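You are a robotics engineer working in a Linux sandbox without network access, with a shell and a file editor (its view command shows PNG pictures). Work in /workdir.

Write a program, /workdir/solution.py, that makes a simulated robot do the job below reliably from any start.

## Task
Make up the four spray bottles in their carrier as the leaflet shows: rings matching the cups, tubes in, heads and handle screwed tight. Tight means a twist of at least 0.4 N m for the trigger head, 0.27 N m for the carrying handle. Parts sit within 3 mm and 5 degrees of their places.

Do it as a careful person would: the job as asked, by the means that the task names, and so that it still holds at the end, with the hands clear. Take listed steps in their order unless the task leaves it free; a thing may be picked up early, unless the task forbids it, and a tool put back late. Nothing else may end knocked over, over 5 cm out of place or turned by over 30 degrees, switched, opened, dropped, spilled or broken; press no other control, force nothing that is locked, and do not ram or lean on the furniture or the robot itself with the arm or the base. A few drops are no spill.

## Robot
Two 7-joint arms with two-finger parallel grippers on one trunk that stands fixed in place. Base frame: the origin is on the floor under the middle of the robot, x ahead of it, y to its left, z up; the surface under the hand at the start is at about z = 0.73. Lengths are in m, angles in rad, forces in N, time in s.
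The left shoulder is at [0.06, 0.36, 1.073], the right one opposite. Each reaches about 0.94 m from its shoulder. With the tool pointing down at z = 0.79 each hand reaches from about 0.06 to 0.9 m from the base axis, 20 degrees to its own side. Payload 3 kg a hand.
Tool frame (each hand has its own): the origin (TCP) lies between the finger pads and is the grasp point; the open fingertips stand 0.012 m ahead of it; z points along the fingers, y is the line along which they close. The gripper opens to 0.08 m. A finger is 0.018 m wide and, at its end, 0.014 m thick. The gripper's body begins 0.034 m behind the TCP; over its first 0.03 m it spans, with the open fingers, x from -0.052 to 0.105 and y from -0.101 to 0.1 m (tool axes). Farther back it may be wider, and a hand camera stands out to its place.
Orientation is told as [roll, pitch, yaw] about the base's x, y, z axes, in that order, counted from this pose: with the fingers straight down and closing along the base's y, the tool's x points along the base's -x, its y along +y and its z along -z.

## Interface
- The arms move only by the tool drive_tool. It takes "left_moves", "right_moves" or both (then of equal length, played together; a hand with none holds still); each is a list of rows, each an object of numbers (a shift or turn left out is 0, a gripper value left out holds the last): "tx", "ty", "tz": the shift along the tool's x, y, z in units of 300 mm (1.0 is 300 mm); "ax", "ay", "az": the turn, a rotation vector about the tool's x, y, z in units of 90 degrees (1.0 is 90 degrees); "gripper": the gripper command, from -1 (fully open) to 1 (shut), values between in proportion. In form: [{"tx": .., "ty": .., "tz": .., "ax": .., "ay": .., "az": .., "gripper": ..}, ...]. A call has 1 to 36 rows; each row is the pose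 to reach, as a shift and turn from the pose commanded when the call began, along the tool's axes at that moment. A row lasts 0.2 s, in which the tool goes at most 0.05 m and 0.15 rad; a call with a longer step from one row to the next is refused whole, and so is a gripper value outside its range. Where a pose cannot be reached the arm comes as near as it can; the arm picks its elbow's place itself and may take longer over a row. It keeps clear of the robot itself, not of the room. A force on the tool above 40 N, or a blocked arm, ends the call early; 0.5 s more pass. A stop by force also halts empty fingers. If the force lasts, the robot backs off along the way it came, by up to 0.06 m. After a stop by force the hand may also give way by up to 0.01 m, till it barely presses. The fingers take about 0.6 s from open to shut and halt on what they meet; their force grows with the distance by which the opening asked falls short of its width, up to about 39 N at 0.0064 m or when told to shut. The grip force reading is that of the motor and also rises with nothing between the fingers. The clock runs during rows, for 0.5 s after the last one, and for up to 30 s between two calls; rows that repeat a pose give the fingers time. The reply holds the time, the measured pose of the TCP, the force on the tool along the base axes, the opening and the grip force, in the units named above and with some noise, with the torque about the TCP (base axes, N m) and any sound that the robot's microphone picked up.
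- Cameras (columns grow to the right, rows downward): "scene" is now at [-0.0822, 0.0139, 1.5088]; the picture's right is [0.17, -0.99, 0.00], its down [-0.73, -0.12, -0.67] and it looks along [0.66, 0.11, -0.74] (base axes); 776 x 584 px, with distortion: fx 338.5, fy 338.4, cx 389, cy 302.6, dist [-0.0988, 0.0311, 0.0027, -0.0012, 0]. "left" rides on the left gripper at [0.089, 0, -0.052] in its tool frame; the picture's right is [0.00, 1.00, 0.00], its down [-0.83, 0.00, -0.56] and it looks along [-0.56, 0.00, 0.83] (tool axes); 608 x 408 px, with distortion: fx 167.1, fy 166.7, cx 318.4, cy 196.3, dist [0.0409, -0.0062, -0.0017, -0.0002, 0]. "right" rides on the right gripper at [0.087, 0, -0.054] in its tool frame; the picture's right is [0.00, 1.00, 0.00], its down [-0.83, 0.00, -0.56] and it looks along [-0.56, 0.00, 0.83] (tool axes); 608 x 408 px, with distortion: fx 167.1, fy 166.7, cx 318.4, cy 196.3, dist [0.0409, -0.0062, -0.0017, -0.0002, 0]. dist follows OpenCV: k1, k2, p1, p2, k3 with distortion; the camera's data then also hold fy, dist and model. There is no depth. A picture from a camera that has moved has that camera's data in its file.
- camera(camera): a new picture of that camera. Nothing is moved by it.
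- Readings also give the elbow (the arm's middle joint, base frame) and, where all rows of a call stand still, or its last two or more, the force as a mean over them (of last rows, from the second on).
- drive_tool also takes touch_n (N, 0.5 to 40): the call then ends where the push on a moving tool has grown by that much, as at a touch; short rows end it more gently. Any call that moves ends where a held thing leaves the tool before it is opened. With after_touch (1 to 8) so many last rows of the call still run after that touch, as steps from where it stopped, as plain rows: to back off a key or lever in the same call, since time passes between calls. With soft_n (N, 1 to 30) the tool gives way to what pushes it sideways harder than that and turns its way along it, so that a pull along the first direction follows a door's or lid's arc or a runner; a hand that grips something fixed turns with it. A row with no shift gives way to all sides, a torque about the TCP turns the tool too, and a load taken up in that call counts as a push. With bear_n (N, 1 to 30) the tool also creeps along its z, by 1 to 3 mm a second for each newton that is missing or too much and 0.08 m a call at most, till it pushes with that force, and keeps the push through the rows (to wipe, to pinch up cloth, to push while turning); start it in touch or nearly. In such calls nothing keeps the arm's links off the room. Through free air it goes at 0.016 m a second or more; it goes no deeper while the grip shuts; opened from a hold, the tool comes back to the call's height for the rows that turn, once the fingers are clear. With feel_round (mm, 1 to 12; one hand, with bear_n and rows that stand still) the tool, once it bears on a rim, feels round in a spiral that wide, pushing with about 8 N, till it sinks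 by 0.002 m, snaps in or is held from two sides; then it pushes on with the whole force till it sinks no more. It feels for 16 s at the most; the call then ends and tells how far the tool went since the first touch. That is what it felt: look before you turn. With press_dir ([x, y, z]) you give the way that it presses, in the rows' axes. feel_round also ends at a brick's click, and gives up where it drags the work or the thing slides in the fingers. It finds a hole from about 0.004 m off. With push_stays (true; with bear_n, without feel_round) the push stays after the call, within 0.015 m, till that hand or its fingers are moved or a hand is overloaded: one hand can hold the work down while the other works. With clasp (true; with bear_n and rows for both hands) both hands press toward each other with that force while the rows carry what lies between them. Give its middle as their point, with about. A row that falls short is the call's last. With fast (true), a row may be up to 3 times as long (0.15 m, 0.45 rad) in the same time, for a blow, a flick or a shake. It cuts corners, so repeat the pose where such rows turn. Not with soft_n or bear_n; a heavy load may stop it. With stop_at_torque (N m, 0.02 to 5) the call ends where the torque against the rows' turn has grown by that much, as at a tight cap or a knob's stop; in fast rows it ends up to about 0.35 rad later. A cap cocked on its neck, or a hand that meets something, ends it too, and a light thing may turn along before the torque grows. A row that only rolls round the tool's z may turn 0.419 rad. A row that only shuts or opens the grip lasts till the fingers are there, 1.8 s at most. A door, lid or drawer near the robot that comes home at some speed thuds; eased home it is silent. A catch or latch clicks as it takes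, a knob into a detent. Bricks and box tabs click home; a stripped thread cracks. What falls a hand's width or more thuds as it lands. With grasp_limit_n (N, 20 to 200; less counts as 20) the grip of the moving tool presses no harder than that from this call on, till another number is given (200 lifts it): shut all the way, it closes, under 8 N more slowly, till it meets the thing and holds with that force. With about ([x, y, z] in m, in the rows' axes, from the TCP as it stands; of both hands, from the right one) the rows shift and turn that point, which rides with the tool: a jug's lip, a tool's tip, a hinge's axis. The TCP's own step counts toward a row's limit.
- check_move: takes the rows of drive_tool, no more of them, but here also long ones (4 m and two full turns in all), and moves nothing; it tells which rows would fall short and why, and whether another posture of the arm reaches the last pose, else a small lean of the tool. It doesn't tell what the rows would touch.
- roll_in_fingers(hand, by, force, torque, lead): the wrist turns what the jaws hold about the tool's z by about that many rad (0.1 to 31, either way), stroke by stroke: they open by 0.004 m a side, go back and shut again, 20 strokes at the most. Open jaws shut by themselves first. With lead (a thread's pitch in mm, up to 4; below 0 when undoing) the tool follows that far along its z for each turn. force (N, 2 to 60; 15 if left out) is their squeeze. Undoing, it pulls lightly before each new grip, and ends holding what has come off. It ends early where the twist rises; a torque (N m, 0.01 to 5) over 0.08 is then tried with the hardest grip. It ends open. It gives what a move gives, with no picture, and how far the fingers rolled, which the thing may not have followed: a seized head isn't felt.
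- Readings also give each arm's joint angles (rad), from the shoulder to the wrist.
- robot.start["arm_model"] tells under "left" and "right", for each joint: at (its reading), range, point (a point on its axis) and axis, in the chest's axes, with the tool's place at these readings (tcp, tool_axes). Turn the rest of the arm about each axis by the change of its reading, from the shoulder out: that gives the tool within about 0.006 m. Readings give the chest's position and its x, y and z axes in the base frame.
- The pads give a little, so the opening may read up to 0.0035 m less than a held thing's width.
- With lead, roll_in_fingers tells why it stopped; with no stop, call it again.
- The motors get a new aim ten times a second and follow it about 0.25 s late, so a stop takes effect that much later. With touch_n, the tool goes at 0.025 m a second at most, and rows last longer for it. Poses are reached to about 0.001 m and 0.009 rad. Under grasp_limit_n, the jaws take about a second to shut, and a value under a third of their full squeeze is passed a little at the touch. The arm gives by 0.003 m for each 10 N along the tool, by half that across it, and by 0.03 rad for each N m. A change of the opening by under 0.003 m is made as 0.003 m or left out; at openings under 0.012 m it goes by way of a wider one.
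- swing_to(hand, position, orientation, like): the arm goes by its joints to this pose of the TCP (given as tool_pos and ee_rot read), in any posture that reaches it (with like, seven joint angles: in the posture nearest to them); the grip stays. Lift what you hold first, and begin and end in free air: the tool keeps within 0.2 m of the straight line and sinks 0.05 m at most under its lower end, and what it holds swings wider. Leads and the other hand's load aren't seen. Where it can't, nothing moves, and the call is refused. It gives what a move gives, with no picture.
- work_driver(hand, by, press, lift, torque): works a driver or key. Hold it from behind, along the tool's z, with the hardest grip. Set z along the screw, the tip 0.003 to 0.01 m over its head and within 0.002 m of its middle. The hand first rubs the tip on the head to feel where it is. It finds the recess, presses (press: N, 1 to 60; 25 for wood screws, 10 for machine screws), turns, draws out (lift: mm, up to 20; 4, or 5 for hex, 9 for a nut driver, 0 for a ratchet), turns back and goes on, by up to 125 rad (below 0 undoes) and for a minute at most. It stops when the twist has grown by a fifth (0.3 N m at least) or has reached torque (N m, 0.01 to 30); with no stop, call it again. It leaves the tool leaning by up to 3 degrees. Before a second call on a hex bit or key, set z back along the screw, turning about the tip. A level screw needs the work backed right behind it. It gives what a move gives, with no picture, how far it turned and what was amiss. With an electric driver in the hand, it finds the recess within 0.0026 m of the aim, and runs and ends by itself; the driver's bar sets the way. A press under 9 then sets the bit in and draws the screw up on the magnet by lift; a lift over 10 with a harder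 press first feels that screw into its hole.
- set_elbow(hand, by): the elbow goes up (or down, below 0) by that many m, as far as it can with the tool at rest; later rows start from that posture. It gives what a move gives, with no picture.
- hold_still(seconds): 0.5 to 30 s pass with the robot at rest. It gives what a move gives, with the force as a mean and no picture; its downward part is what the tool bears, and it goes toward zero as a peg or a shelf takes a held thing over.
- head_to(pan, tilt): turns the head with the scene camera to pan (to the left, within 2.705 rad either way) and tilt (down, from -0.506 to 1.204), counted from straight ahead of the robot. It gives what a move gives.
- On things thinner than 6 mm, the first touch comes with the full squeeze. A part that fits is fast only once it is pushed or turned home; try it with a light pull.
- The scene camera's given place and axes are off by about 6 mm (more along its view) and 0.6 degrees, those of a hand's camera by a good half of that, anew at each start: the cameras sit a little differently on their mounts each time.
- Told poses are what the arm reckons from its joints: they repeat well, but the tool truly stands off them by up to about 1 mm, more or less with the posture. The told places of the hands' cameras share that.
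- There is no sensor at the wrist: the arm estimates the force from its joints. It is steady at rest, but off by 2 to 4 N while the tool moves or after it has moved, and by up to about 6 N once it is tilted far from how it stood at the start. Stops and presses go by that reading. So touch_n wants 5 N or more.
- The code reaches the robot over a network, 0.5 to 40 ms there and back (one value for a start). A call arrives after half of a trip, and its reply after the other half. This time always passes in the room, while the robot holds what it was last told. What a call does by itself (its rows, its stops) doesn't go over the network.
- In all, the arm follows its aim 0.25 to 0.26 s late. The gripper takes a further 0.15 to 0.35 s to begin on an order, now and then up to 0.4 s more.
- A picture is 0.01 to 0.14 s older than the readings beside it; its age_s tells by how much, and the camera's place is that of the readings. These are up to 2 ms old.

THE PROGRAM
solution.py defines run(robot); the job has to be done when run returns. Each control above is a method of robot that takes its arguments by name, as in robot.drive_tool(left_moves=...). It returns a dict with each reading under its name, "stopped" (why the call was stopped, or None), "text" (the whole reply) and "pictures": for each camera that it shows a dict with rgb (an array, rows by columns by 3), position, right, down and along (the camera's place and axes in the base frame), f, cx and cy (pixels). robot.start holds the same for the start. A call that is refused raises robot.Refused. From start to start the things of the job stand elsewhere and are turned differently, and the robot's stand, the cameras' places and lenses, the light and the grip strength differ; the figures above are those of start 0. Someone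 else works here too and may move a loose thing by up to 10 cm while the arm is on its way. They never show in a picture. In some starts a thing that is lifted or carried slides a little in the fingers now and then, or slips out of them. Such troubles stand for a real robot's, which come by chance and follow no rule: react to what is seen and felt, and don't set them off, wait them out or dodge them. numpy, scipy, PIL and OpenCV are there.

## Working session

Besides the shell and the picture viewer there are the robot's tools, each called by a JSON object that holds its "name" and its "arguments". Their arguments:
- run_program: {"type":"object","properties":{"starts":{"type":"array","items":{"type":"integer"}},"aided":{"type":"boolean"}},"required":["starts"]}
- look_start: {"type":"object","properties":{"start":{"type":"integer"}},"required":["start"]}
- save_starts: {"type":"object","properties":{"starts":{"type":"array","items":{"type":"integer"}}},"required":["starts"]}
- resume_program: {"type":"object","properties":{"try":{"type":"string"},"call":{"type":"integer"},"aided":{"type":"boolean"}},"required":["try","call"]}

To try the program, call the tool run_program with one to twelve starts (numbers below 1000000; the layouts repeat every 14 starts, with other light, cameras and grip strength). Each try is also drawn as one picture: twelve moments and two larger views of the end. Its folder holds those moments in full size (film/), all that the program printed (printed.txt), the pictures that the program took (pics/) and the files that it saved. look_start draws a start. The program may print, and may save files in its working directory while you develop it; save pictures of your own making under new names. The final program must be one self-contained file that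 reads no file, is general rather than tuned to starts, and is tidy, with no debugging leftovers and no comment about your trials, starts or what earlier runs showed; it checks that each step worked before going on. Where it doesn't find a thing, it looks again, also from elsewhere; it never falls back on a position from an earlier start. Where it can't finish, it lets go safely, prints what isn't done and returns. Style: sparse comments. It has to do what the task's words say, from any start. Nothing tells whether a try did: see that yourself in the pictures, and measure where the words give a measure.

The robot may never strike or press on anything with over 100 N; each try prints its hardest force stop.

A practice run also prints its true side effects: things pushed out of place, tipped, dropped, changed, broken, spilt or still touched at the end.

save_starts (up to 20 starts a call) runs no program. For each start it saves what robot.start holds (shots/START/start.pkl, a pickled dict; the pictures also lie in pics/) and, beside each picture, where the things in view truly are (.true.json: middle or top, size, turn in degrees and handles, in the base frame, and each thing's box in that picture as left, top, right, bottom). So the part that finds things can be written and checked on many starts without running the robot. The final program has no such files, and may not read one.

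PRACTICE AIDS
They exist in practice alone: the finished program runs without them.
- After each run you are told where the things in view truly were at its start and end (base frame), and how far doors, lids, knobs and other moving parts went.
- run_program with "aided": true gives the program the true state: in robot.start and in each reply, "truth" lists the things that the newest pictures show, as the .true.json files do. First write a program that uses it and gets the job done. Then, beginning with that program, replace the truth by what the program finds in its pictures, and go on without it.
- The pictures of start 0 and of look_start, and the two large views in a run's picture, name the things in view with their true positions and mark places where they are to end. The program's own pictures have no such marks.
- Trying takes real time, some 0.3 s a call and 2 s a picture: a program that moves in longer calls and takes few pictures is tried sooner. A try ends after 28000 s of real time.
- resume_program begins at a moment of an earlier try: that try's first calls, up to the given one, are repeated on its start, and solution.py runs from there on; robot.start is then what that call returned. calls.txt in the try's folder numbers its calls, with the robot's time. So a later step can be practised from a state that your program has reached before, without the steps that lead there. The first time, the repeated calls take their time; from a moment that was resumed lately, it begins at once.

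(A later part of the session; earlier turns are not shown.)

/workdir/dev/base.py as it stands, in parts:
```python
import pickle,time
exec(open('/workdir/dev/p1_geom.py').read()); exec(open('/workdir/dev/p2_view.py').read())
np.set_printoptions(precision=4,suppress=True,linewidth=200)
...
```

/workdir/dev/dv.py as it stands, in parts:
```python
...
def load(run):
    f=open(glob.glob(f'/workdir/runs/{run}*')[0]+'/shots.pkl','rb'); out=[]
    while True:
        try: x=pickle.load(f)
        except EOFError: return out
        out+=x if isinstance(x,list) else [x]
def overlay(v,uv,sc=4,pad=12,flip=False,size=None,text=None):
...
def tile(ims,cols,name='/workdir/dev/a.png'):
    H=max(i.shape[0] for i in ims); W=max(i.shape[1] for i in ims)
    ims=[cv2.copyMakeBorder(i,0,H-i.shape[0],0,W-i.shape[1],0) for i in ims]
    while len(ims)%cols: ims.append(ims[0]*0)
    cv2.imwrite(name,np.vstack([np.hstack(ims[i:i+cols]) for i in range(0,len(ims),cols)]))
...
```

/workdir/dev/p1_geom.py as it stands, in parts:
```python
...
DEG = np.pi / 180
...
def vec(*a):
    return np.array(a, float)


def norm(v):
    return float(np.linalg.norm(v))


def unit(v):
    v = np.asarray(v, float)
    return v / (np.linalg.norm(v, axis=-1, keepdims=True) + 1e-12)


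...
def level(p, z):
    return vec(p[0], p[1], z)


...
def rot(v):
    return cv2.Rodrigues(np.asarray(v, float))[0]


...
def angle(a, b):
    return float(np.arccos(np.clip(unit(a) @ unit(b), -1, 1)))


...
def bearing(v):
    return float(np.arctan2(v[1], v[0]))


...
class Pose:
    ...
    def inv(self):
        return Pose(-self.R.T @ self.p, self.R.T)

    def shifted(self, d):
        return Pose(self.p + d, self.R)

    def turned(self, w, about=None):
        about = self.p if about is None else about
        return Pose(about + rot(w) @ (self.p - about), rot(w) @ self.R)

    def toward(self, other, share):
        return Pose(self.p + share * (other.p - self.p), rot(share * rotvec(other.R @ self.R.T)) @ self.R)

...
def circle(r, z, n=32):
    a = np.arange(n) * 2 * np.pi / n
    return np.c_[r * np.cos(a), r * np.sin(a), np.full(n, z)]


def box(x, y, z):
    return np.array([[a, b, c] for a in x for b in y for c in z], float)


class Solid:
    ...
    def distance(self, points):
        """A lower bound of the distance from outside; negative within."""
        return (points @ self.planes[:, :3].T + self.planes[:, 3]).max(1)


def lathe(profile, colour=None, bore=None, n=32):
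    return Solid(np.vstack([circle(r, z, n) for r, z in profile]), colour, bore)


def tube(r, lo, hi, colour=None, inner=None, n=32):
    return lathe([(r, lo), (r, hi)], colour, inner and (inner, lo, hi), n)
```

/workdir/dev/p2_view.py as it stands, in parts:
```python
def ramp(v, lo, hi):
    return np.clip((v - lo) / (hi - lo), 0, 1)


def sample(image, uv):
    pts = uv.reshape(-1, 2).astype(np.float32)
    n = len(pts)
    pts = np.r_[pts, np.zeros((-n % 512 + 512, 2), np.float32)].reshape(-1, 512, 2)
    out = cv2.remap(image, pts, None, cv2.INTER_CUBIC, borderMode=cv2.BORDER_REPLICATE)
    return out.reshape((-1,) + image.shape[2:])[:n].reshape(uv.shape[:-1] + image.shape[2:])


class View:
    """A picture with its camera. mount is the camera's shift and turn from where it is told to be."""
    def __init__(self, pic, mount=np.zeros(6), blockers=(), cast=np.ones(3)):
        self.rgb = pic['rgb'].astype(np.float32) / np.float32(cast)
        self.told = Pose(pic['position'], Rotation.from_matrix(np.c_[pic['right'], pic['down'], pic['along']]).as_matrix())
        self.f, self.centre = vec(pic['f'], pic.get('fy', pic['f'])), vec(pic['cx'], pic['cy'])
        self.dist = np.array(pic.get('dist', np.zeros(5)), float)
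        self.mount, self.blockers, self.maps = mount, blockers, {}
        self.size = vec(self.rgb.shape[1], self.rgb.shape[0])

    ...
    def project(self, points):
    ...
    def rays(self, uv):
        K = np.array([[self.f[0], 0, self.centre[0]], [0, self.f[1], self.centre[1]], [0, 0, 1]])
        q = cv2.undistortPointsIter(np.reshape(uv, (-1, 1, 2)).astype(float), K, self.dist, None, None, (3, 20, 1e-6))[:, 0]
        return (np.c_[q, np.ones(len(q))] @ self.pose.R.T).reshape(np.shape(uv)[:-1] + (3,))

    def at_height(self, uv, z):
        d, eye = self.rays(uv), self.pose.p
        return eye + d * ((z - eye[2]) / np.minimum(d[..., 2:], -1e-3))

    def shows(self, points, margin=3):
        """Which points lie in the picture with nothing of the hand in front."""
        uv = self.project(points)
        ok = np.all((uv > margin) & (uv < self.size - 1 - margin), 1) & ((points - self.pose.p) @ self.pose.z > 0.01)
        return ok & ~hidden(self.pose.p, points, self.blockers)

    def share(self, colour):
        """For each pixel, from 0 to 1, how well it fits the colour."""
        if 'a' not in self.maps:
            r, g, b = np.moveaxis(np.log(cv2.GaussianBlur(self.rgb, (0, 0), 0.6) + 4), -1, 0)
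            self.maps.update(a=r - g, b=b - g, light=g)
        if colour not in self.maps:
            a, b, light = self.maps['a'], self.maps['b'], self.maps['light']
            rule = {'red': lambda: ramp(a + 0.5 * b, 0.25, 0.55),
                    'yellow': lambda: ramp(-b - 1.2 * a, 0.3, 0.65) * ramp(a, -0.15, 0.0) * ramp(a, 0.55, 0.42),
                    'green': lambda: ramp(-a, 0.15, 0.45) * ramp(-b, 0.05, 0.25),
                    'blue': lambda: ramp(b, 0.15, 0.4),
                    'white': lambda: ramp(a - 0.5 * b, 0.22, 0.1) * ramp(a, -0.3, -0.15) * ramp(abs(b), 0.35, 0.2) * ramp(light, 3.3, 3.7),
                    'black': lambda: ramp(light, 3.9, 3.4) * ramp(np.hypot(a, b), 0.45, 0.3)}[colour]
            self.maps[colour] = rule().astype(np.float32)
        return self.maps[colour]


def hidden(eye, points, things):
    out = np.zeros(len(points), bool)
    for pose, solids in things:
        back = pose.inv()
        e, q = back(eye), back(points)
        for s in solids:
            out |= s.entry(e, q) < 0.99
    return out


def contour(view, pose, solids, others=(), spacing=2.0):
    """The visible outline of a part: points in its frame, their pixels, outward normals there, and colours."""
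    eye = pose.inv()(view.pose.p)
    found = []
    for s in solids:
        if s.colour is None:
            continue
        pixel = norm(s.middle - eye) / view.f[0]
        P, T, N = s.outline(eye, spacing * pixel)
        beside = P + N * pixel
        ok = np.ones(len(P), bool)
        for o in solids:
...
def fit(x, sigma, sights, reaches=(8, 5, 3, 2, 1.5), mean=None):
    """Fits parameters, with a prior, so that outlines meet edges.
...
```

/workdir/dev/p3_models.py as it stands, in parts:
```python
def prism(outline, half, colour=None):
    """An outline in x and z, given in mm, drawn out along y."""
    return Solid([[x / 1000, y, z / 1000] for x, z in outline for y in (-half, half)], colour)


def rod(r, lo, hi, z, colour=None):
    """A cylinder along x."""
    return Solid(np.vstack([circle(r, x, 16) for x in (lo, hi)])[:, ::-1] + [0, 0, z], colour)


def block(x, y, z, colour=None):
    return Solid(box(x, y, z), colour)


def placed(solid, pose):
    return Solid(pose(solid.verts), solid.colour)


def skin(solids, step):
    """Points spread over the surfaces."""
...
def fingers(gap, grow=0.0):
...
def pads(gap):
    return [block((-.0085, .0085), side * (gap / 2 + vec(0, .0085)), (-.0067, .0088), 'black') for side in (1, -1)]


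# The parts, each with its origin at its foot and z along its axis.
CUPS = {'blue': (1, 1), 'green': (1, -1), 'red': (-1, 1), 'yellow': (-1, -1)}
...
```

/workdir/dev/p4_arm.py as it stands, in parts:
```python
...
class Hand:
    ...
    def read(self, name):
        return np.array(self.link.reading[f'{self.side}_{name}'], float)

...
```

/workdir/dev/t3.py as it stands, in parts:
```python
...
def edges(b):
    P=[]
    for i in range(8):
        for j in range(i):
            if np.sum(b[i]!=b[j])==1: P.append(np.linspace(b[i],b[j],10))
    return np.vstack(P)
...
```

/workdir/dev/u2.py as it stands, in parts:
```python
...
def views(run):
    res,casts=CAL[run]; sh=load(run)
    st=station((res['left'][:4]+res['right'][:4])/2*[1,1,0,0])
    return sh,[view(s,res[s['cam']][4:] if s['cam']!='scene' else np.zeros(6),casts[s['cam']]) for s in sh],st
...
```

View /workdir/dev/a.png

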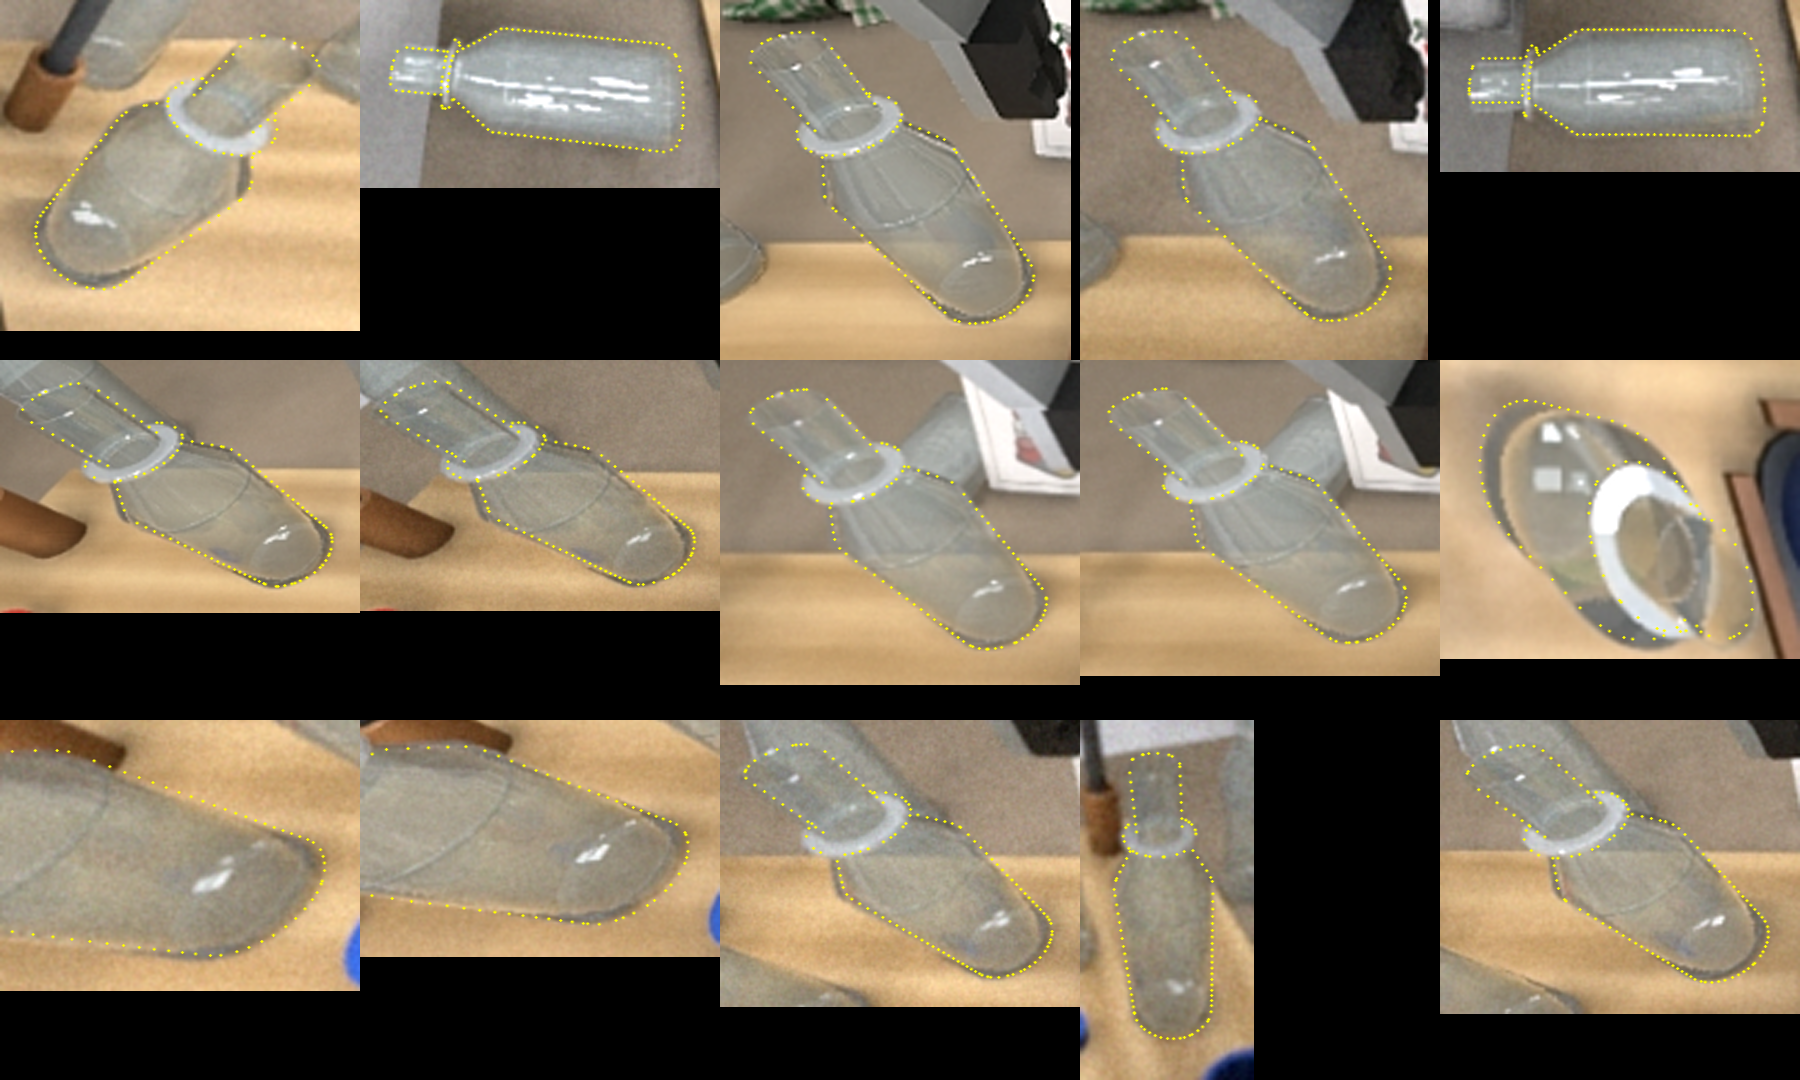

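```bash
cd /workdir/dev; python3 - <<'EOF'
import re
s=open('p3_models.py').read()
a=s.index("# The parts, each")
s=s[:a]+'''class Kind:
    """A sort of part, with its origin at its foot and z along its axis, and the turns in which it can rest."""

    def __init__(self, name, solids, turns):
        self.name, self.solids, self.skin = name, solids, skin(solids, .003)
        self.middle = (self.skin.min(0) + self.skin.max(0)) / 2
        self.rests = [Pose(-level(R @ self.middle, (self.skin @ R[2]).min()), R) for R in turns]


def all_round(R, count, span=2 * np.pi):
    return [rot(Z * span * i / count) @ R for i in range(count)]


UPRIGHT = np.eye(3)
COLOURS = ('blue', 'green', 'red', 'yellow')
RINGS = {colour: Kind(colour + ' ring', [tube(.021, 0, .013, colour, .0132)], [UPRIGHT]) for colour in COLOURS}
BOTTLE = Kind('bottle', [lathe([(.0245, 0), (.0268, .004), (.0268, .095), (.012, .119)], 'clear'),
                         tube(.0177, .1203, .1223, 'white', .0115), tube(.0115, .1223, .151, 'clear')],
              [UPRIGHT] + all_round(rot(Y * 90 * DEG), 30))
TUBE = Kind('dip tube', [tube(.0025, 0, .128, 'white', n=12), lathe([(.0025, .126), (.008, .138)], 'white', n=16),
                         tube(.0115, .138, .141, 'white'), tube(.0056, .141, .154, 'white', n=16)],
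            [UPRIGHT] + all_round(rot(Y * 86 * DEG), 72))
HEAD = Kind('trigger head',
            [tube(.0163, 0, .0147, 'green'), tube(.0131, .0147, .033, 'white'),
             prism([(-12, 30.7), (14, 30), (36.2, 39.5), (35.1, 59.7), (10, 59.5), (-14.8, 53), (-23.3, 46)], .0087, 'white'),
             rod(.007, .034, .051, .0519, 'green'),
             prism([(24.4, 38.1), (33.7, 41.6), (51.5, 3.5), (54.2, 5.2)], .005, 'green')],
            all_round(rot(X * 99 * DEG), 24) + all_round(rot(-X * 99 * DEG), 24) + all_round(UPRIGHT, 12))
HANDLE = Kind('handle', [tube(.0088, 0, .018, 'dark', n=16), tube(.008, .018, .205, 'dark', n=16),
                         rod(.011, -.044, .044, .213, 'black')],
              all_round(UPRIGHT, 12, np.pi) + all_round(rot(X * 90 * DEG), 60))

# The work place, with the origin on the board under the carrier's middle.
BOARD_Z, BOARD_THICKNESS = .741, .011
CUP_PLACES = [vec(.0525 * x, .0525 * y, .006) for x, y in ((1, 1), (1, -1), (-1, 1), (-1, -1))]
CUP_HEIGHT = .0405
CUP = {colour: [tube(.032, 0, CUP_HEIGHT, colour, .0287)] for colour in COLOURS}
DESK = ((-.245, .55), (-.6, .6))
BOARD = ((-.22, .12), (-.43, .43))
FIXTURE = [block((-.101, .101), (-.101, .101), (0, .009)), tube(.014, 0, .031, n=12), tube(.004, .031, .045, n=12),
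           block((.076, .104), (-.39, -.17), (0, .0605)), placed(tube(.014, 0, .035, n=12), Pose([.05, .385, 0]))]
FIXTURE += [placed(tube(.011, 0, .008, n=12), Pose([x, y, 0])) for x in (-.11, -.01) for y in (-.22, -.355)]
LEAFLET = [block((0, .002), (-.21, .21), (0, .302), 'any')]
'''
open('p3_models.py','w').write(s)
s=open('p2_view.py').read()
a=s.index("    def share(self"); b=s.index("def hidden(")
s=s[:a]+'''    def share(self, colour):
        """For each pixel, from 0 to 1, how well it fits the colour."""
        if 'a' not in self.maps:
            r, g, b = np.moveaxis(np.log(cv2.GaussianBlur(self.rgb, (0, 0), 0.6) + 4), -1, 0)
            self.maps.update(a=r - g, b=b - g, light=g)
        if colour not in self.maps:
            a, b, light = self.maps['a'], self.maps['b'], self.maps['light']
            grey = lambda: ramp(a - 0.5 * b, 0.2, 0.09) * ramp(a, -0.3, -0.15) * ramp(abs(b), 0.35, 0.2)
            rule = {'red': lambda: ramp(a + 0.5 * b, 0.25, 0.55),
                    'yellow': lambda: ramp(-b - 1.2 * a, 0.3, 0.65) * ramp(a, -0.15, 0.0) * ramp(a, 0.55, 0.42),
                    'green': lambda: ramp(-a, 0.15, 0.45) * ramp(-b, 0.05, 0.25),
                    'blue': lambda: ramp(b, 0.15, 0.4),
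                    'white': lambda: grey() * ramp(light, 4.2, 4.8),
                    'dark': lambda: grey() * ramp(light, 4.7, 4.4),
                    'black': lambda: ramp(light, 4.1, 3.6) * ramp(np.hypot(a, b), 0.45, 0.3),
                    'clear': lambda: ramp(cv2.GaussianBlur(a - b, (0, 0), 0.8) / self.tint, 0.88, 0.62) * ramp(b, 0.3, 0.15)}
            self.maps[colour] = rule[colour]().astype(np.float32)
        return self.maps[colour]

    def directions(self):
        """The ray of every pixel."""
        size = tuple(self.size.astype(int))
        u, v = ((np.arange(n // 4) + 0.5) * n / (n // 4) - 0.5 for n in size)
        return cv2.resize(self.rays(np.stack(np.meshgrid(u, v), -1)).astype(np.float32), size)

    def paint(self, mask, pose, solid, grow=0):
        points = pose(solid.verts)
        if solid.radius > 0.05:
            a, b = points[solid.edges[:, 2]], points[solid.edges[:, 3]]
            points = np.vstack([a + t * (b - a) for t in np.linspace(0, 1, 9)])
        points = points[(points - self.pose.p) @ self.pose.z > 0.02]
        if len(points) > 2:
            hull = cv2.convexHull(self.project(points).round().astype(np.int32))
            cv2.fillConvexPoly(mask, hull, 1)
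            cv2.polylines(mask, [hull], True, 1, 1 + 2 * grow)


'''+s[b:]
a=s.index("    def at_height"); b=s.index("    def shows")
s=s[:a]+s[b:]
s=s.replace("self.mount, self.blockers, self.maps = mount, blockers, {}","self.mount, self.blockers, self.maps = mount, blockers, {}\n        self.tint, self.ground = np.float32(0.47), None")
open('p2_view.py','w').write(s)
EOF
cat > p5_world.py <<'EOF'


class Part:
    def __init__(self, kind, pose):
        self.kind, self.pose, self.fitted = kind, pose, False

    @property
    def middle(self):
        return self.pose(self.kind.middle)

    @property
    def upright(self):
        return self.pose.z[2] > 0.7


def within(points, bounds, margin=0.0):
    return np.all([(points[..., i] > lo - margin) & (points[..., i] < hi + margin) for i, (lo, hi) in enumerate(bounds)], 0)


def grid(xs, ys, z):
    return np.stack(np.meshgrid(xs, ys, [z], indexing='ij'), -1)[:, :, 0]


class World:
    """What stands where."""

    def __init__(self, station, colours):
        self.station, self.colours, self.leaflet, self.parts = station, colours, None, []

    def cups(self, station=None):
        return [((station or self.station) * Pose(place), CUP[colour]) for place, colour in zip(CUP_PLACES, self.colours)]

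    def things(self, but=()):
        fixed = [(self.station, FIXTURE)] + self.cups() + ([(self.leaflet, LEAFLET)] if self.leaflet else [])
        return fixed + [(part.pose, part.kind.solids) for part in self.parts if part not in but]

    def ground(self, points, margin=0.0):
        return self.station.p[2] - BOARD_THICKNESS * ~within(self.station.inv()(points), BOARD, margin)

    def cast(self, view):
        """The camera's colour cast, told from the board's wood."""
        points = grid(np.arange(-.2, .11, .01), np.arange(-.42, .42, .01), 0).reshape(-1, 3)
        points = self.station(points[abs(points[:, :2]).max(1) > .12])
        c = np.log(sample(view.rgb, view.project(points[view.shows(points)])).clip(1, 255))
        return np.exp(np.median(c - c[:, 1:2], 0) + np.median(c[:, 1])) / [156, 130, 95]

    def prepare(self, view):
        """Tells the view where it sees the bare board or desk, against which a clear bottle shows."""
        d, back = view.directions(), self.station.inv()
        eye, local = back(view.pose.p), d @ np.float32(back.R.T)
        on_board, on_desk = (within(eye + local * ((z - eye[2]) / np.minimum(local[..., 2:], -1e-3)), bounds, margin)
                             for z, bounds, margin in ((0, BOARD, -.002), (-BOARD_THICKNESS, DESK, -.004)))
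        blocked = hidden(view.pose.p, view.pose.p + unit(d[::4, ::4].reshape(-1, 3)), view.blockers)
        blocked = cv2.resize(blocked.reshape(d[::4, ::4].shape[:2]).astype(np.uint8), d.shape[1::-1])
        view.free = cv2.dilate(blocked, np.ones((7, 7))) == 0
        view.ground, view.tint = on_desk & view.free, np.where(on_board, .47, .27).astype(np.float32)
        view.maps.pop('clear', None)
        return view


def find_carrier(view):
    """The carrier's rough place and the colours of its cups, or None."""
    places = grid(np.arange(.3, 1.0, .006), np.arange(-.4, .4, .006), BOARD_Z).reshape(-1, 1, 3)
    best = (0.0,)
    for yaw in np.arange(-40, 41, 10) * DEG:
        rims = [view.project(places + (circle(.03, CUP_HEIGHT, 10) + place) @ rot(Z * yaw).T) for place in CUP_PLACES]
        fits = np.sqrt(np.clip([[sample(view.share(c), uv).mean(1) for c in COLOURS] for uv in rims], 0, 1))
        for order in permutations(range(4)):
            score = fits[range(4), order].mean(0)
            i = score.argmax()
            if score[i] > best[0]:
                best = score[i], Pose(places[i, 0], rot(Z * yaw)), [COLOURS[k] for k in order]
    return World(*best[1:]) if best[0] > .75 else None


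def cup_sights(view, cups):
    return [(view, *cup, [other for other in cups if other is not cup]) for cup in cups]


def calibrate_scene(world, view):
    def sights(x):
        view.mount = x
        return cup_sights(view, world.cups()) + [(view, world.station, board, [])]

    board, sigma = [block(*BOARD, (-.001, 0), 'any')], [.006, .006, .012, .01, .01, .01]
    x = fit(np.zeros(6), sigma, lambda x: sights(x)[:4], (10, 6, 3, 2))[0]
    view.mount = fit(x, sigma, sights, (5, 3, 2, 1.5), np.zeros(6))[0]
    return view.mount


def calibrate_hand(world, views, tool, gap):
    """The camera's mount and the carrier's place, from the cups in several views and the finger pads in the first."""
    def station(x):
        return world.station.turned(Z * x[3]).shifted(x[:3])

    def sights(x):
        for view in views + [bare]:
            view.mount = x[4:]
        return [s for view in views for s in cup_sights(view, world.cups(station(x)))] + [(bare, tool, finger_pads, [])]

    bare, finger_pads = copy(views[0]), pads(gap)
    bare.blockers = ()
    x, agreement, _ = fit(np.zeros(10), [.012, .012, .001, .05, .004, .004, .008, .008, .008, .008], sights,
                          (14, 10, 7, 5, 3, 2, 1.5, 1.5))
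    sights(x)
    return x[4:], station(x), agreement


def find_leaflet(world, views):
    def place(x):
        return world.station * Pose([x[0], x[1], -BOARD_THICKNESS], rot(Z * x[2]) @ rot(Y * x[3]))

    def frame(inset):
        y, z = .21 - inset, .302 - inset
        corners = vec([0, y, inset], [0, y, z], [0, -y, z], [0, -y, inset], [0, y, inset])
        return np.vstack([np.linspace(a, b, 12) for a, b in zip(corners, corners[1:])])

    places = grid(np.arange(.1, .35, .006), np.arange(-.3, .3, .006), 0).reshape(-1, 1, 3)
    light, best = np.log(cv2.GaussianBlur(views[0].rgb[..., 1], (0, 0), .6) + 4), (-1.0,)
    for yaw in np.arange(-27, 28, 3) * DEG:
        inside, outside = (sample(light, views[0].project(places @ world.station.R.T + place([0, 0, yaw, 26 * DEG])(frame(m))))
                           for m in (.004, -.008))
        score = np.clip(inside - outside, -.3, .3).mean(1)
        best = max(best, (score.max(), *places[score.argmax(), 0, :2], yaw))
    if best[0] > .12:
        return place(fit([*best[1:], 26 * DEG], [.01, .01, .03, .05], lambda x: [(v, place(x), LEAFLET, []) for v in views], (6, 4, 3, 2))[0])


def probes(kind, rest):
    """Points in and beside a resting part, each with the colour to test there and a weight."""
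    found, around = [], circle(1, 0, 8)
    for s in kind.solids:
        if s.bore:
            inner = circle((s.bore[0] + s.verts[:, 0].max()) / 2, s.middle[2], 10)
        else:
            inner = skin([s], max(.008, s.radius / 2.5))
            inner = s.middle + (inner - s.middle) * np.maximum(.6, 1 - .005 / np.linalg.norm(inner - s.middle, axis=1))[:, None]
            inner = inner[np.linspace(0, len(inner) - 1, min(len(inner), 8 + int(200 * s.radius))).astype(int)]
        corners = rest(s.verts)
        outer = corners[np.argmax(corners @ around.T + 1e-6 * corners[:, 2:], 0)] + .009 * around
        outer = outer[np.min([o.distance(rest.inv()(outer)) for o in kind.solids], 0) > .005]
        weight = np.sqrt(s.radius) / sum(np.sqrt(o.radius) for o in kind.solids)
        found += [(p, s.colour, weight / len(inner)) for p in rest(inner)] + [(p, s.colour, -.05 * weight) for p in outer]
    return found


class Search:
    """Finds parts that rest on the desk, from several views at once."""
    STEP, PAD, PROBES = .003, 45, {}

    def __init__(self, world, views, near=None, radius=.15):
        self.world, self.views = world, views
        corners = world.station(box((-.26, .36), (-.6, .63), [0])) if near is None else near + radius * vec(-X - Y, X + Y)
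        lo, hi = corners.min(0) - self.PAD * self.STEP, corners.max(0) + self.PAD * self.STEP
        self.cells = grid(np.arange(lo[0], hi[0], self.STEP), np.arange(lo[1], hi[1], self.STEP), 0)
        self.cells[..., 2] = world.ground(self.cells)
        self.pixels, self.evidence, self.layers = {}, {}, {}
        self.covers = [{} for _ in views]
        for thing in world.things():
            self.cover(*thing)

    def cover(self, pose, solids):
        """Marks what a known thing hides and explains."""
        for view, masks in zip(self.views, self.covers):
            for s in solids:
                view.paint(masks.setdefault(s.colour or 'any', np.zeros(view.rgb.shape[:2], np.uint8)), pose, s, 1)
        self.evidence, self.layers = {}, {}

    def witness(self, colour):
        """For each view, the log likelihood of the colour times its weight, and the weight."""
        if colour not in self.evidence:
            self.evidence[colour] = []
            for view, masks in zip(self.views, self.covers):
                share, covered = view.share(colour), np.any(list(masks.values()), 0)
                if colour == 'clear':
                    weight = np.float32(view.ground & ~covered)
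                else:
                    alike = (colour, 'any') + (('clear',) if colour in ('white', 'dark') else ())
                    explained = np.any([m for c, m in masks.items() if c in alike], 0)
                    weight = np.float32(view.free * np.where(covered, share * ~explained, 1))
                self.evidence[colour].append(np.dstack([np.log(share + .3) * weight, weight]))
        return self.evidence[colour]

    def layer(self, colour, height):
        if height not in self.pixels:
            points = self.cells + Z * height
            self.pixels[height] = [np.where(((points - v.pose.p) @ v.pose.z > .02)[..., None], v.project(points), -9).astype(np.float32)
                                   for v in self.views]
        if (colour, height) not in self.layers:
            total = sum(cv2.remap(e, uv, None, cv2.INTER_LINEAR) for e, uv in zip(self.witness(colour), self.pixels[height]))
            self.layers[colour, height] = np.exp((total[..., 0] + .3 * np.log(.5)) / (total[..., 1] + .3)) - np.float32(.3)
        return self.layers[colour, height]

    def best(self, kind):
        if kind not in self.PROBES:
            self.PROBES[kind] = [probes(kind, rest) for rest in kind.rests]
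        pad, best = self.PAD, (-1.0, None)
        places = self.cells[pad:-pad, pad:-pad]
        rows, columns = places.shape[:2]
        for rest, marks in zip(kind.rests, self.PROBES[kind]):
            score = np.zeros((rows, columns), np.float32)
            for p, colour, weight in marks:
                i, j = pad + np.round(p[:2] / self.STEP).astype(int)
                step = .006 if p[2] < .03 else .012
                layer = self.layer(colour, round(step * round(p[2] / step), 3))
                score = cv2.scaleAdd(layer[i:i + rows, j:j + columns], weight, score)
            at = np.unravel_index(score.argmax(), score.shape)
            if score[at] > best[0]:
                best = float(score[at]), rest.shifted(places[at])
        return best


def refine(world, part, views, shift=.006, reaches=(6, 4, 3, 2, 1.5)):
    """A resting part's pose fitted to the views, and the share of its outline that agrees."""
    stands = part.upright and part.kind not in RINGS.values()
    tilt = .02 if stands or part.kind is BOTTLE else .15
    others = [(pose, [s for s in solids if s.colour != 'clear']) for pose, solids in world.things([part])
              if norm((pose.p - part.middle)[:2]) < .3 or pose is world.station]

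    def pose(x):
        return part.pose.turned(x[3:], part.middle).shifted(x[:3])

    x, agreement, _ = fit(np.zeros(6), [shift, shift, .002 if stands else .004, tilt, tilt, .15],
                          lambda x: [(view, pose(x), part.kind.solids, others) for view in views], reaches)
    return pose(x), agreement
EOF
sed -i '1i from copy import copy\nfrom itertools import permutations\n' p1_geom.py
cat > v1.py <<'EOF'
from dv import *
RUNS=['018_start0','018_start2','018_start3']+['019_start%d'%i for i in (19,20,22,24,26,27)]
def view(s,mount=np.zeros(6),cast=np.ones(3)):
    bl=[] if s['cam']=='scene' else [(Pose(*s['pose']),[block((-.03,.024),(-.11,.11),(-.13,-.032))]+fingers(s['gap'],.0008))]
    return View(s,mount,bl,cast)
def setup(run):
    sh=load(run); w=find_carrier(view(sh[0]))
    casts={c:w.cast(view(sh[i])) for c,i in (('scene',0),('right',1),('left',6))}; M={}; S=[]
    for side,idx in (('right',(1,2,3)),('left',(6,7,8))):
        M[side],st,ag=calibrate_hand(w,[view(sh[i],cast=casts[side]) for i in idx],Pose(*sh[idx[0]]['pose']),sh[idx[0]]['gap']); S.append(st); w.station=st
    w.station=S[0].toward(S[1],.5); w.station.p[2]=BOARD_Z
    M['scene']=calibrate_scene(w,view(sh[0],cast=casts['scene']))
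    V=[w.prepare(view(s,M[s['cam']],casts[s['cam']])) for s in sh]
    w.leaflet=find_leaflet(w,V[:11]); T={}
    for s in sh:
        for x in s['truth']: T[tuple(x['centre'])]=x
    return sh,w,V,list(T.values())
if __name__=='__main__':
    t=time.time(); sh,w,V,T=setup(sys.argv[1]); print(w.colours,w.station.p,time.time()-t)
    ims=[]
    for i in (0,9,10):
        v=V[i]; g=lambda m:(np.clip(m,0,1)*255).astype(np.uint8)
        im=[np.clip(v.rgb[...,::-1],0,255).astype(np.uint8),np.dstack([g(v.share('clear')*v.ground),g(v.share('white')),g(v.share('dark'))]),np.dstack([g(v.share('blue')+v.share('black')/2),g(v.share('green')+v.share('yellow')+v.share('black')/2),g(v.share('red')+v.share('yellow')+v.share('black')/2)])]
        ims+=[m[40:400,90:698] if i==0 else m[::-1,::-1] for m in im]
    tile(ims,3)
EOF
python3 v1.py 018_start3
```

```text
['blue', 'green', 'red', 'yellow'] [ 0.7407 -0.0444  0.741 ] 1.6387362480163574
```

View /workdir/dev/a.png

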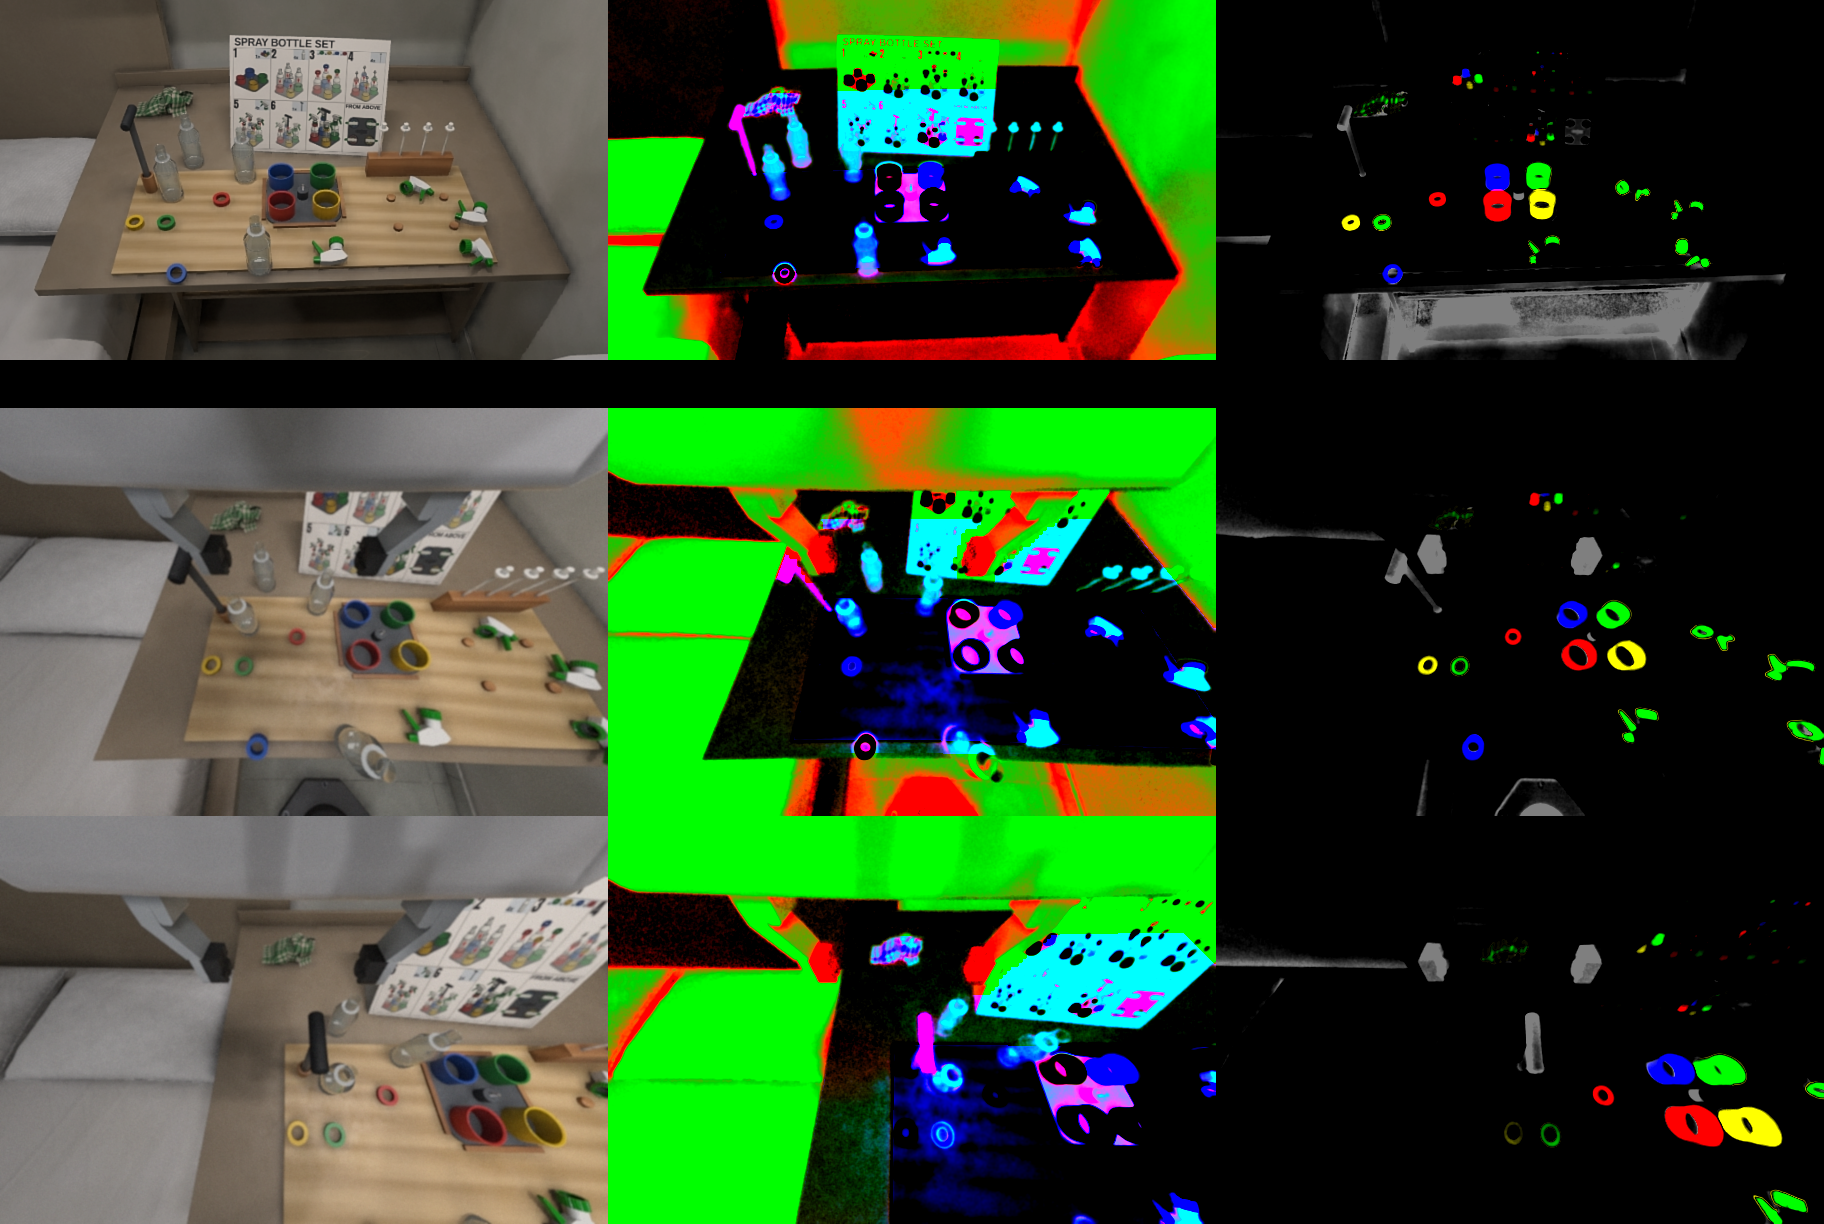

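```bash
cd /workdir/dev; cat > v2.py <<'EOF'
from v1 import *
WANT=[(HEAD,4)]+[(k,1) for k in RINGS.values()]+[(HANDLE,1),(BOTTLE,4),(TUBE,4)]
for run in (sys.argv[2:] or RUNS):
    sh,w,V,T=setup(run); t=time.time(); use=[V[int(i)] for i in sys.argv[1].split(',')]
    S=Search(w,use); print(run)
    for kind,n in WANT:
        line=''
        for i in range(n+1):
            sc,pose=S.best(kind)
            if i==n: line+=f' | next {sc:.2f}'; break
            p=Part(kind,pose); m0=p.middle; p.pose,ag=refine(w,p,use); w.parts.append(p); S.cover(p.pose,kind.solids)
            tr=[x for x in T if kind.name.split()[0] in x['name'] and kind.name.split()[-1] in x['name']]
            if tr:
                x=min(tr,key=lambda x:norm(x['centre']-p.middle)); d=(p.middle-x['centre'])*1000
                line+=f" [{sc:.2f} a{ag:.2f} e{norm(m0-x['centre'])*1000:.0f}>{norm(d):.1f} t{angle(p.pose.z,Z)/DEG-x['tilt']:+.0f}]"
            else: line+=f" [{sc:.2f} a{ag:.2f} {w.station.inv()(p.middle)} {bearing(p.pose.R[:,0])/DEG:.0f}]"
        print('  ',kind.name[:6],line)
    print('   time',round(time.time()-t,1))
EOF
python3 v2.py 0,1,4,5,6,9,10 018_start0 018_start2 018_start3 019_start26
```

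```text
018_start0Traceback (most recent call last):
  File "/workdir/dev/v2.py", line 9, in <module>
    sc,pose=S.best(kind)
            ~~~~~~^^^^^^
  File "/workdir/dev/p5_world.py", line 206, in best
    score = cv2.scaleAdd(layer[i:i + rows, j:j + columns], weight, score)
cv2.error: OpenCV(4.12.0) /io/opencv/modules/core/src/matmul.dispatch.cpp:645: error: (-215:Assertion failed) type == _src2.type() in function 'scaleAdd'
```

```bash
cd /workdir/dev; sed -i 's/total\[..., 0\] + .3 \* np.log(.5)) \/ (total\[..., 1\] + .3)) - np.float32(.3)/total[..., 0] - .2) \/ (total[..., 1] + .3)) - .3/' p5_world.py; python3 v2.py 0,1,4,5,6,9,10 018_start0 018_start2 018_start3 019_start26
```

```text
018_start0
   trigge  [0.59 a0.74 e3>3.5 t+1] [0.58 a0.59 e4>2.2 t-2] [0.57 a0.67 e5>3.4 t+3] [0.56 a0.74 e4>2.3 t+4] | next 0.39
   blue r  [0.87 a0.71 e2>4.0 t+5] | next 0.21
   green   [0.65 a0.70 e1>3.3 t+2] | next 0.21
   red ri  [0.81 a0.95 e2>2.5 t+0] | next 0.21
   yellow  [0.83 a0.94 e3>2.9 t+6] | next 0.26
   handle  [0.53 a0.63 [0.0469 0.3838 0.1138] -0] | next 0.47
   bottle  [0.75 a0.20 e17>16.4 t+0] [0.74 a0.57 e2>2.7 t+0] [0.73 a0.63 e3>2.8 t+1] [0.54 a0.15 e63>65.7 t+89] | next 0.47
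   dip tu  [0.75 a0.07 e846>847.1 t+84] [0.73 a0.03 e835>833.7 t+85] [0.76 a0.00 e836>835.2 t+90] [0.75 a0.00 e832>832.1 t+87] | next 0.76
   time 7.7
018_start2
   trigge  [0.68 a0.77 e4>1.6 t-0] [0.63 a0.63 e1>2.0 t-2] [0.57 a0.67 e3>1.9 t-1] [0.54 a0.58 e1>1.8 t-2] | next 0.36
   blue r  [0.85 a0.79 e9>1.9 t+0] | next 0.20
   green   [0.80 a0.84 e8>0.8 t-3] | next 0.20
   red ri  [0.88 a0.80 e3>2.0 t+1] | next 0.20
   yellow  [0.78 a0.80 e9>1.9 t-5] | next 0.23
   handle  [0.53 a0.58 [0.0473 0.3844 0.1132] 0] | next 0.50
   bottle  [0.80 a0.49 e1>2.8 t-0] [0.72 a0.52 e2>1.9 t+1] [0.68 a0.48 e3>1.5 t+0] [0.64 a0.52 e1>1.6 t+0] | next 0.52
   dip tu  [0.75 a0.05 e844>839.7 t+85] [0.74 a0.06 e827>826.1 t+89] [0.76 a0.34 e825>805.2 t+89] [0.74 a0.03 e831>826.7 t+82] | next 0.74
   time 5.4
018_start3
   trigge  [0.66 a0.62 e3>2.2 t-1] [0.62 a0.71 e1>1.1 t-1] [0.61 a0.59 e2>1.4 t-0] [0.51 a0.82 e4>1.5 t-1] | next 0.35
   blue r  [0.83 a0.78 e8>1.3 t-1] | next 0.20
   green   [0.66 a0.72 e1>3.8 t+2] | next 0.21
   red ri  [0.89 a0.82 e3>2.5 t+1] | next 0.21
   yellow  [0.54 a0.47 e4>3.5 t+3] | next 0.26
   handle  [0.49 a0.56 [0.0485 0.385  0.1145] -0] | next 0.46
   bottle  [0.74 a0.58 e4>3.0 t+1] [0.69 a0.56 e1>3.8 t+1] [0.68 a0.48 e2>2.2 t+0] [0.56 a0.48 e2>1.4 t+0] | next 0.37
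   dip tu  [0.73 a0.26 e840>822.3 t+92] [0.74 a0.19 e843>827.6 t+94] [0.75 a0.23 e843>824.2 t+92] [0.74 a0.00 e846>845.8 t+80] | next 0.74
   time 5.2
019_start26
   trigge  [0.66 a0.61 e2>2.7 t-1] [0.63 a0.59 e2>1.8 t+1] [0.62 a0.56 e3>2.3 t-1] [0.56 a0.60 e3>1.9 t+0] | next 0.35
   blue r  [0.81 a0.69 e10>2.0 t-8] | next 0.21
   green   [0.81 a0.58 e2>2.6 t+2] | next 0.21
   red ri  [0.89 a0.86 e2>2.2 t+4] | next 0.21
   yellow  [0.70 a0.95 e8>3.1 t-2] | next 0.26
   handle  [0.52 a0.61 [0.0518 0.3857 0.1149] 180] | next 0.49
   bottle  [0.77 a0.50 e3>3.6 t-0] [0.73 a0.54 e4>3.3 t+1] [0.70 a0.52 e5>3.0 t+1] [0.69 a0.38 e12>5.0 t-0] | next 0.46
   dip tu  [0.74 a0.15 e847>830.4 t+92] [0.76 a0.17 e845>828.6 t+91] [0.76 a0.04 e848>843.4 t+85] [0.73 a0.07 e828>821.1 t+85] | next 0.72
   time 5.4
```

```bash
cd /workdir/dev; python3 - <<'EOF'
s=open('p5_world.py').read()
s=s.replace("""                    weight = np.float32(view.free * np.where(covered, share * ~explained, 1))""","""                    telling = view.free if colour in COLOURS else view.ground
                    weight = np.float32(telling * np.where(covered, share * ~explained, 1))""")
open('p5_world.py','w').write(s)
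s=open('v2.py').read()
s=s.replace("{norm(d):.1f}","{d[0]:.0f},{d[1]:.0f},{d[2]:.0f}")
s=s.replace("    print('   time'","""    tile([overlay(v,[contour(v,p.pose,p.kind.solids)[1] for p in w.parts],sc=1.4,pad=999,flip=v.size[0]<700) for v in use],2)
    print('   time'""")
open('v2.py','w').write(s)
EOF
python3 v2.py 0,6,9,10,4,5 018_start0
```

```text
018_start0
   trigge  [0.58 a0.81 e3>-1,0,3 t+0] [0.57 a0.67 e5>-1,0,3 t+3] [0.56 a0.64 e4>-1,-0,3 t-1] [0.56 a0.74 e4>-1,1,2 t+4] | next 0.39
   blue r  [0.86 a0.77 e2>-1,-1,4 t+3] | next 0.21
   green   [0.58 a0.64 e1>-1,-2,2 t+3] | next 0.21
   red ri  [0.81 a0.95 e2>-1,-1,2 t+0] | next 0.21
   yellow  [0.83 a0.94 e3>-2,-0,2 t+6] | next 0.25
   handle  [0.52 a0.70 [0.0502 0.3848 0.1134] -0] | next 0.41
   bottle  [0.75 a0.21 e17>-15,1,1 t-0] [0.73 a0.68 e3>-1,-1,3 t+1] [0.71 a0.54 e2>-1,-2,2 t+0] [0.54 a0.17 e64>35,22,-51 t+90] | next 0.47
   dip tu  [0.53 a0.73 e4>-3,1,3 t-0] [0.52 a0.67 e2>-2,1,1 t+2] [0.51 a0.66 e4>-2,-1,2 t+1] [0.47 a0.56 e2>-2,-1,2 t+1] | next 0.47
   time 7.3
```

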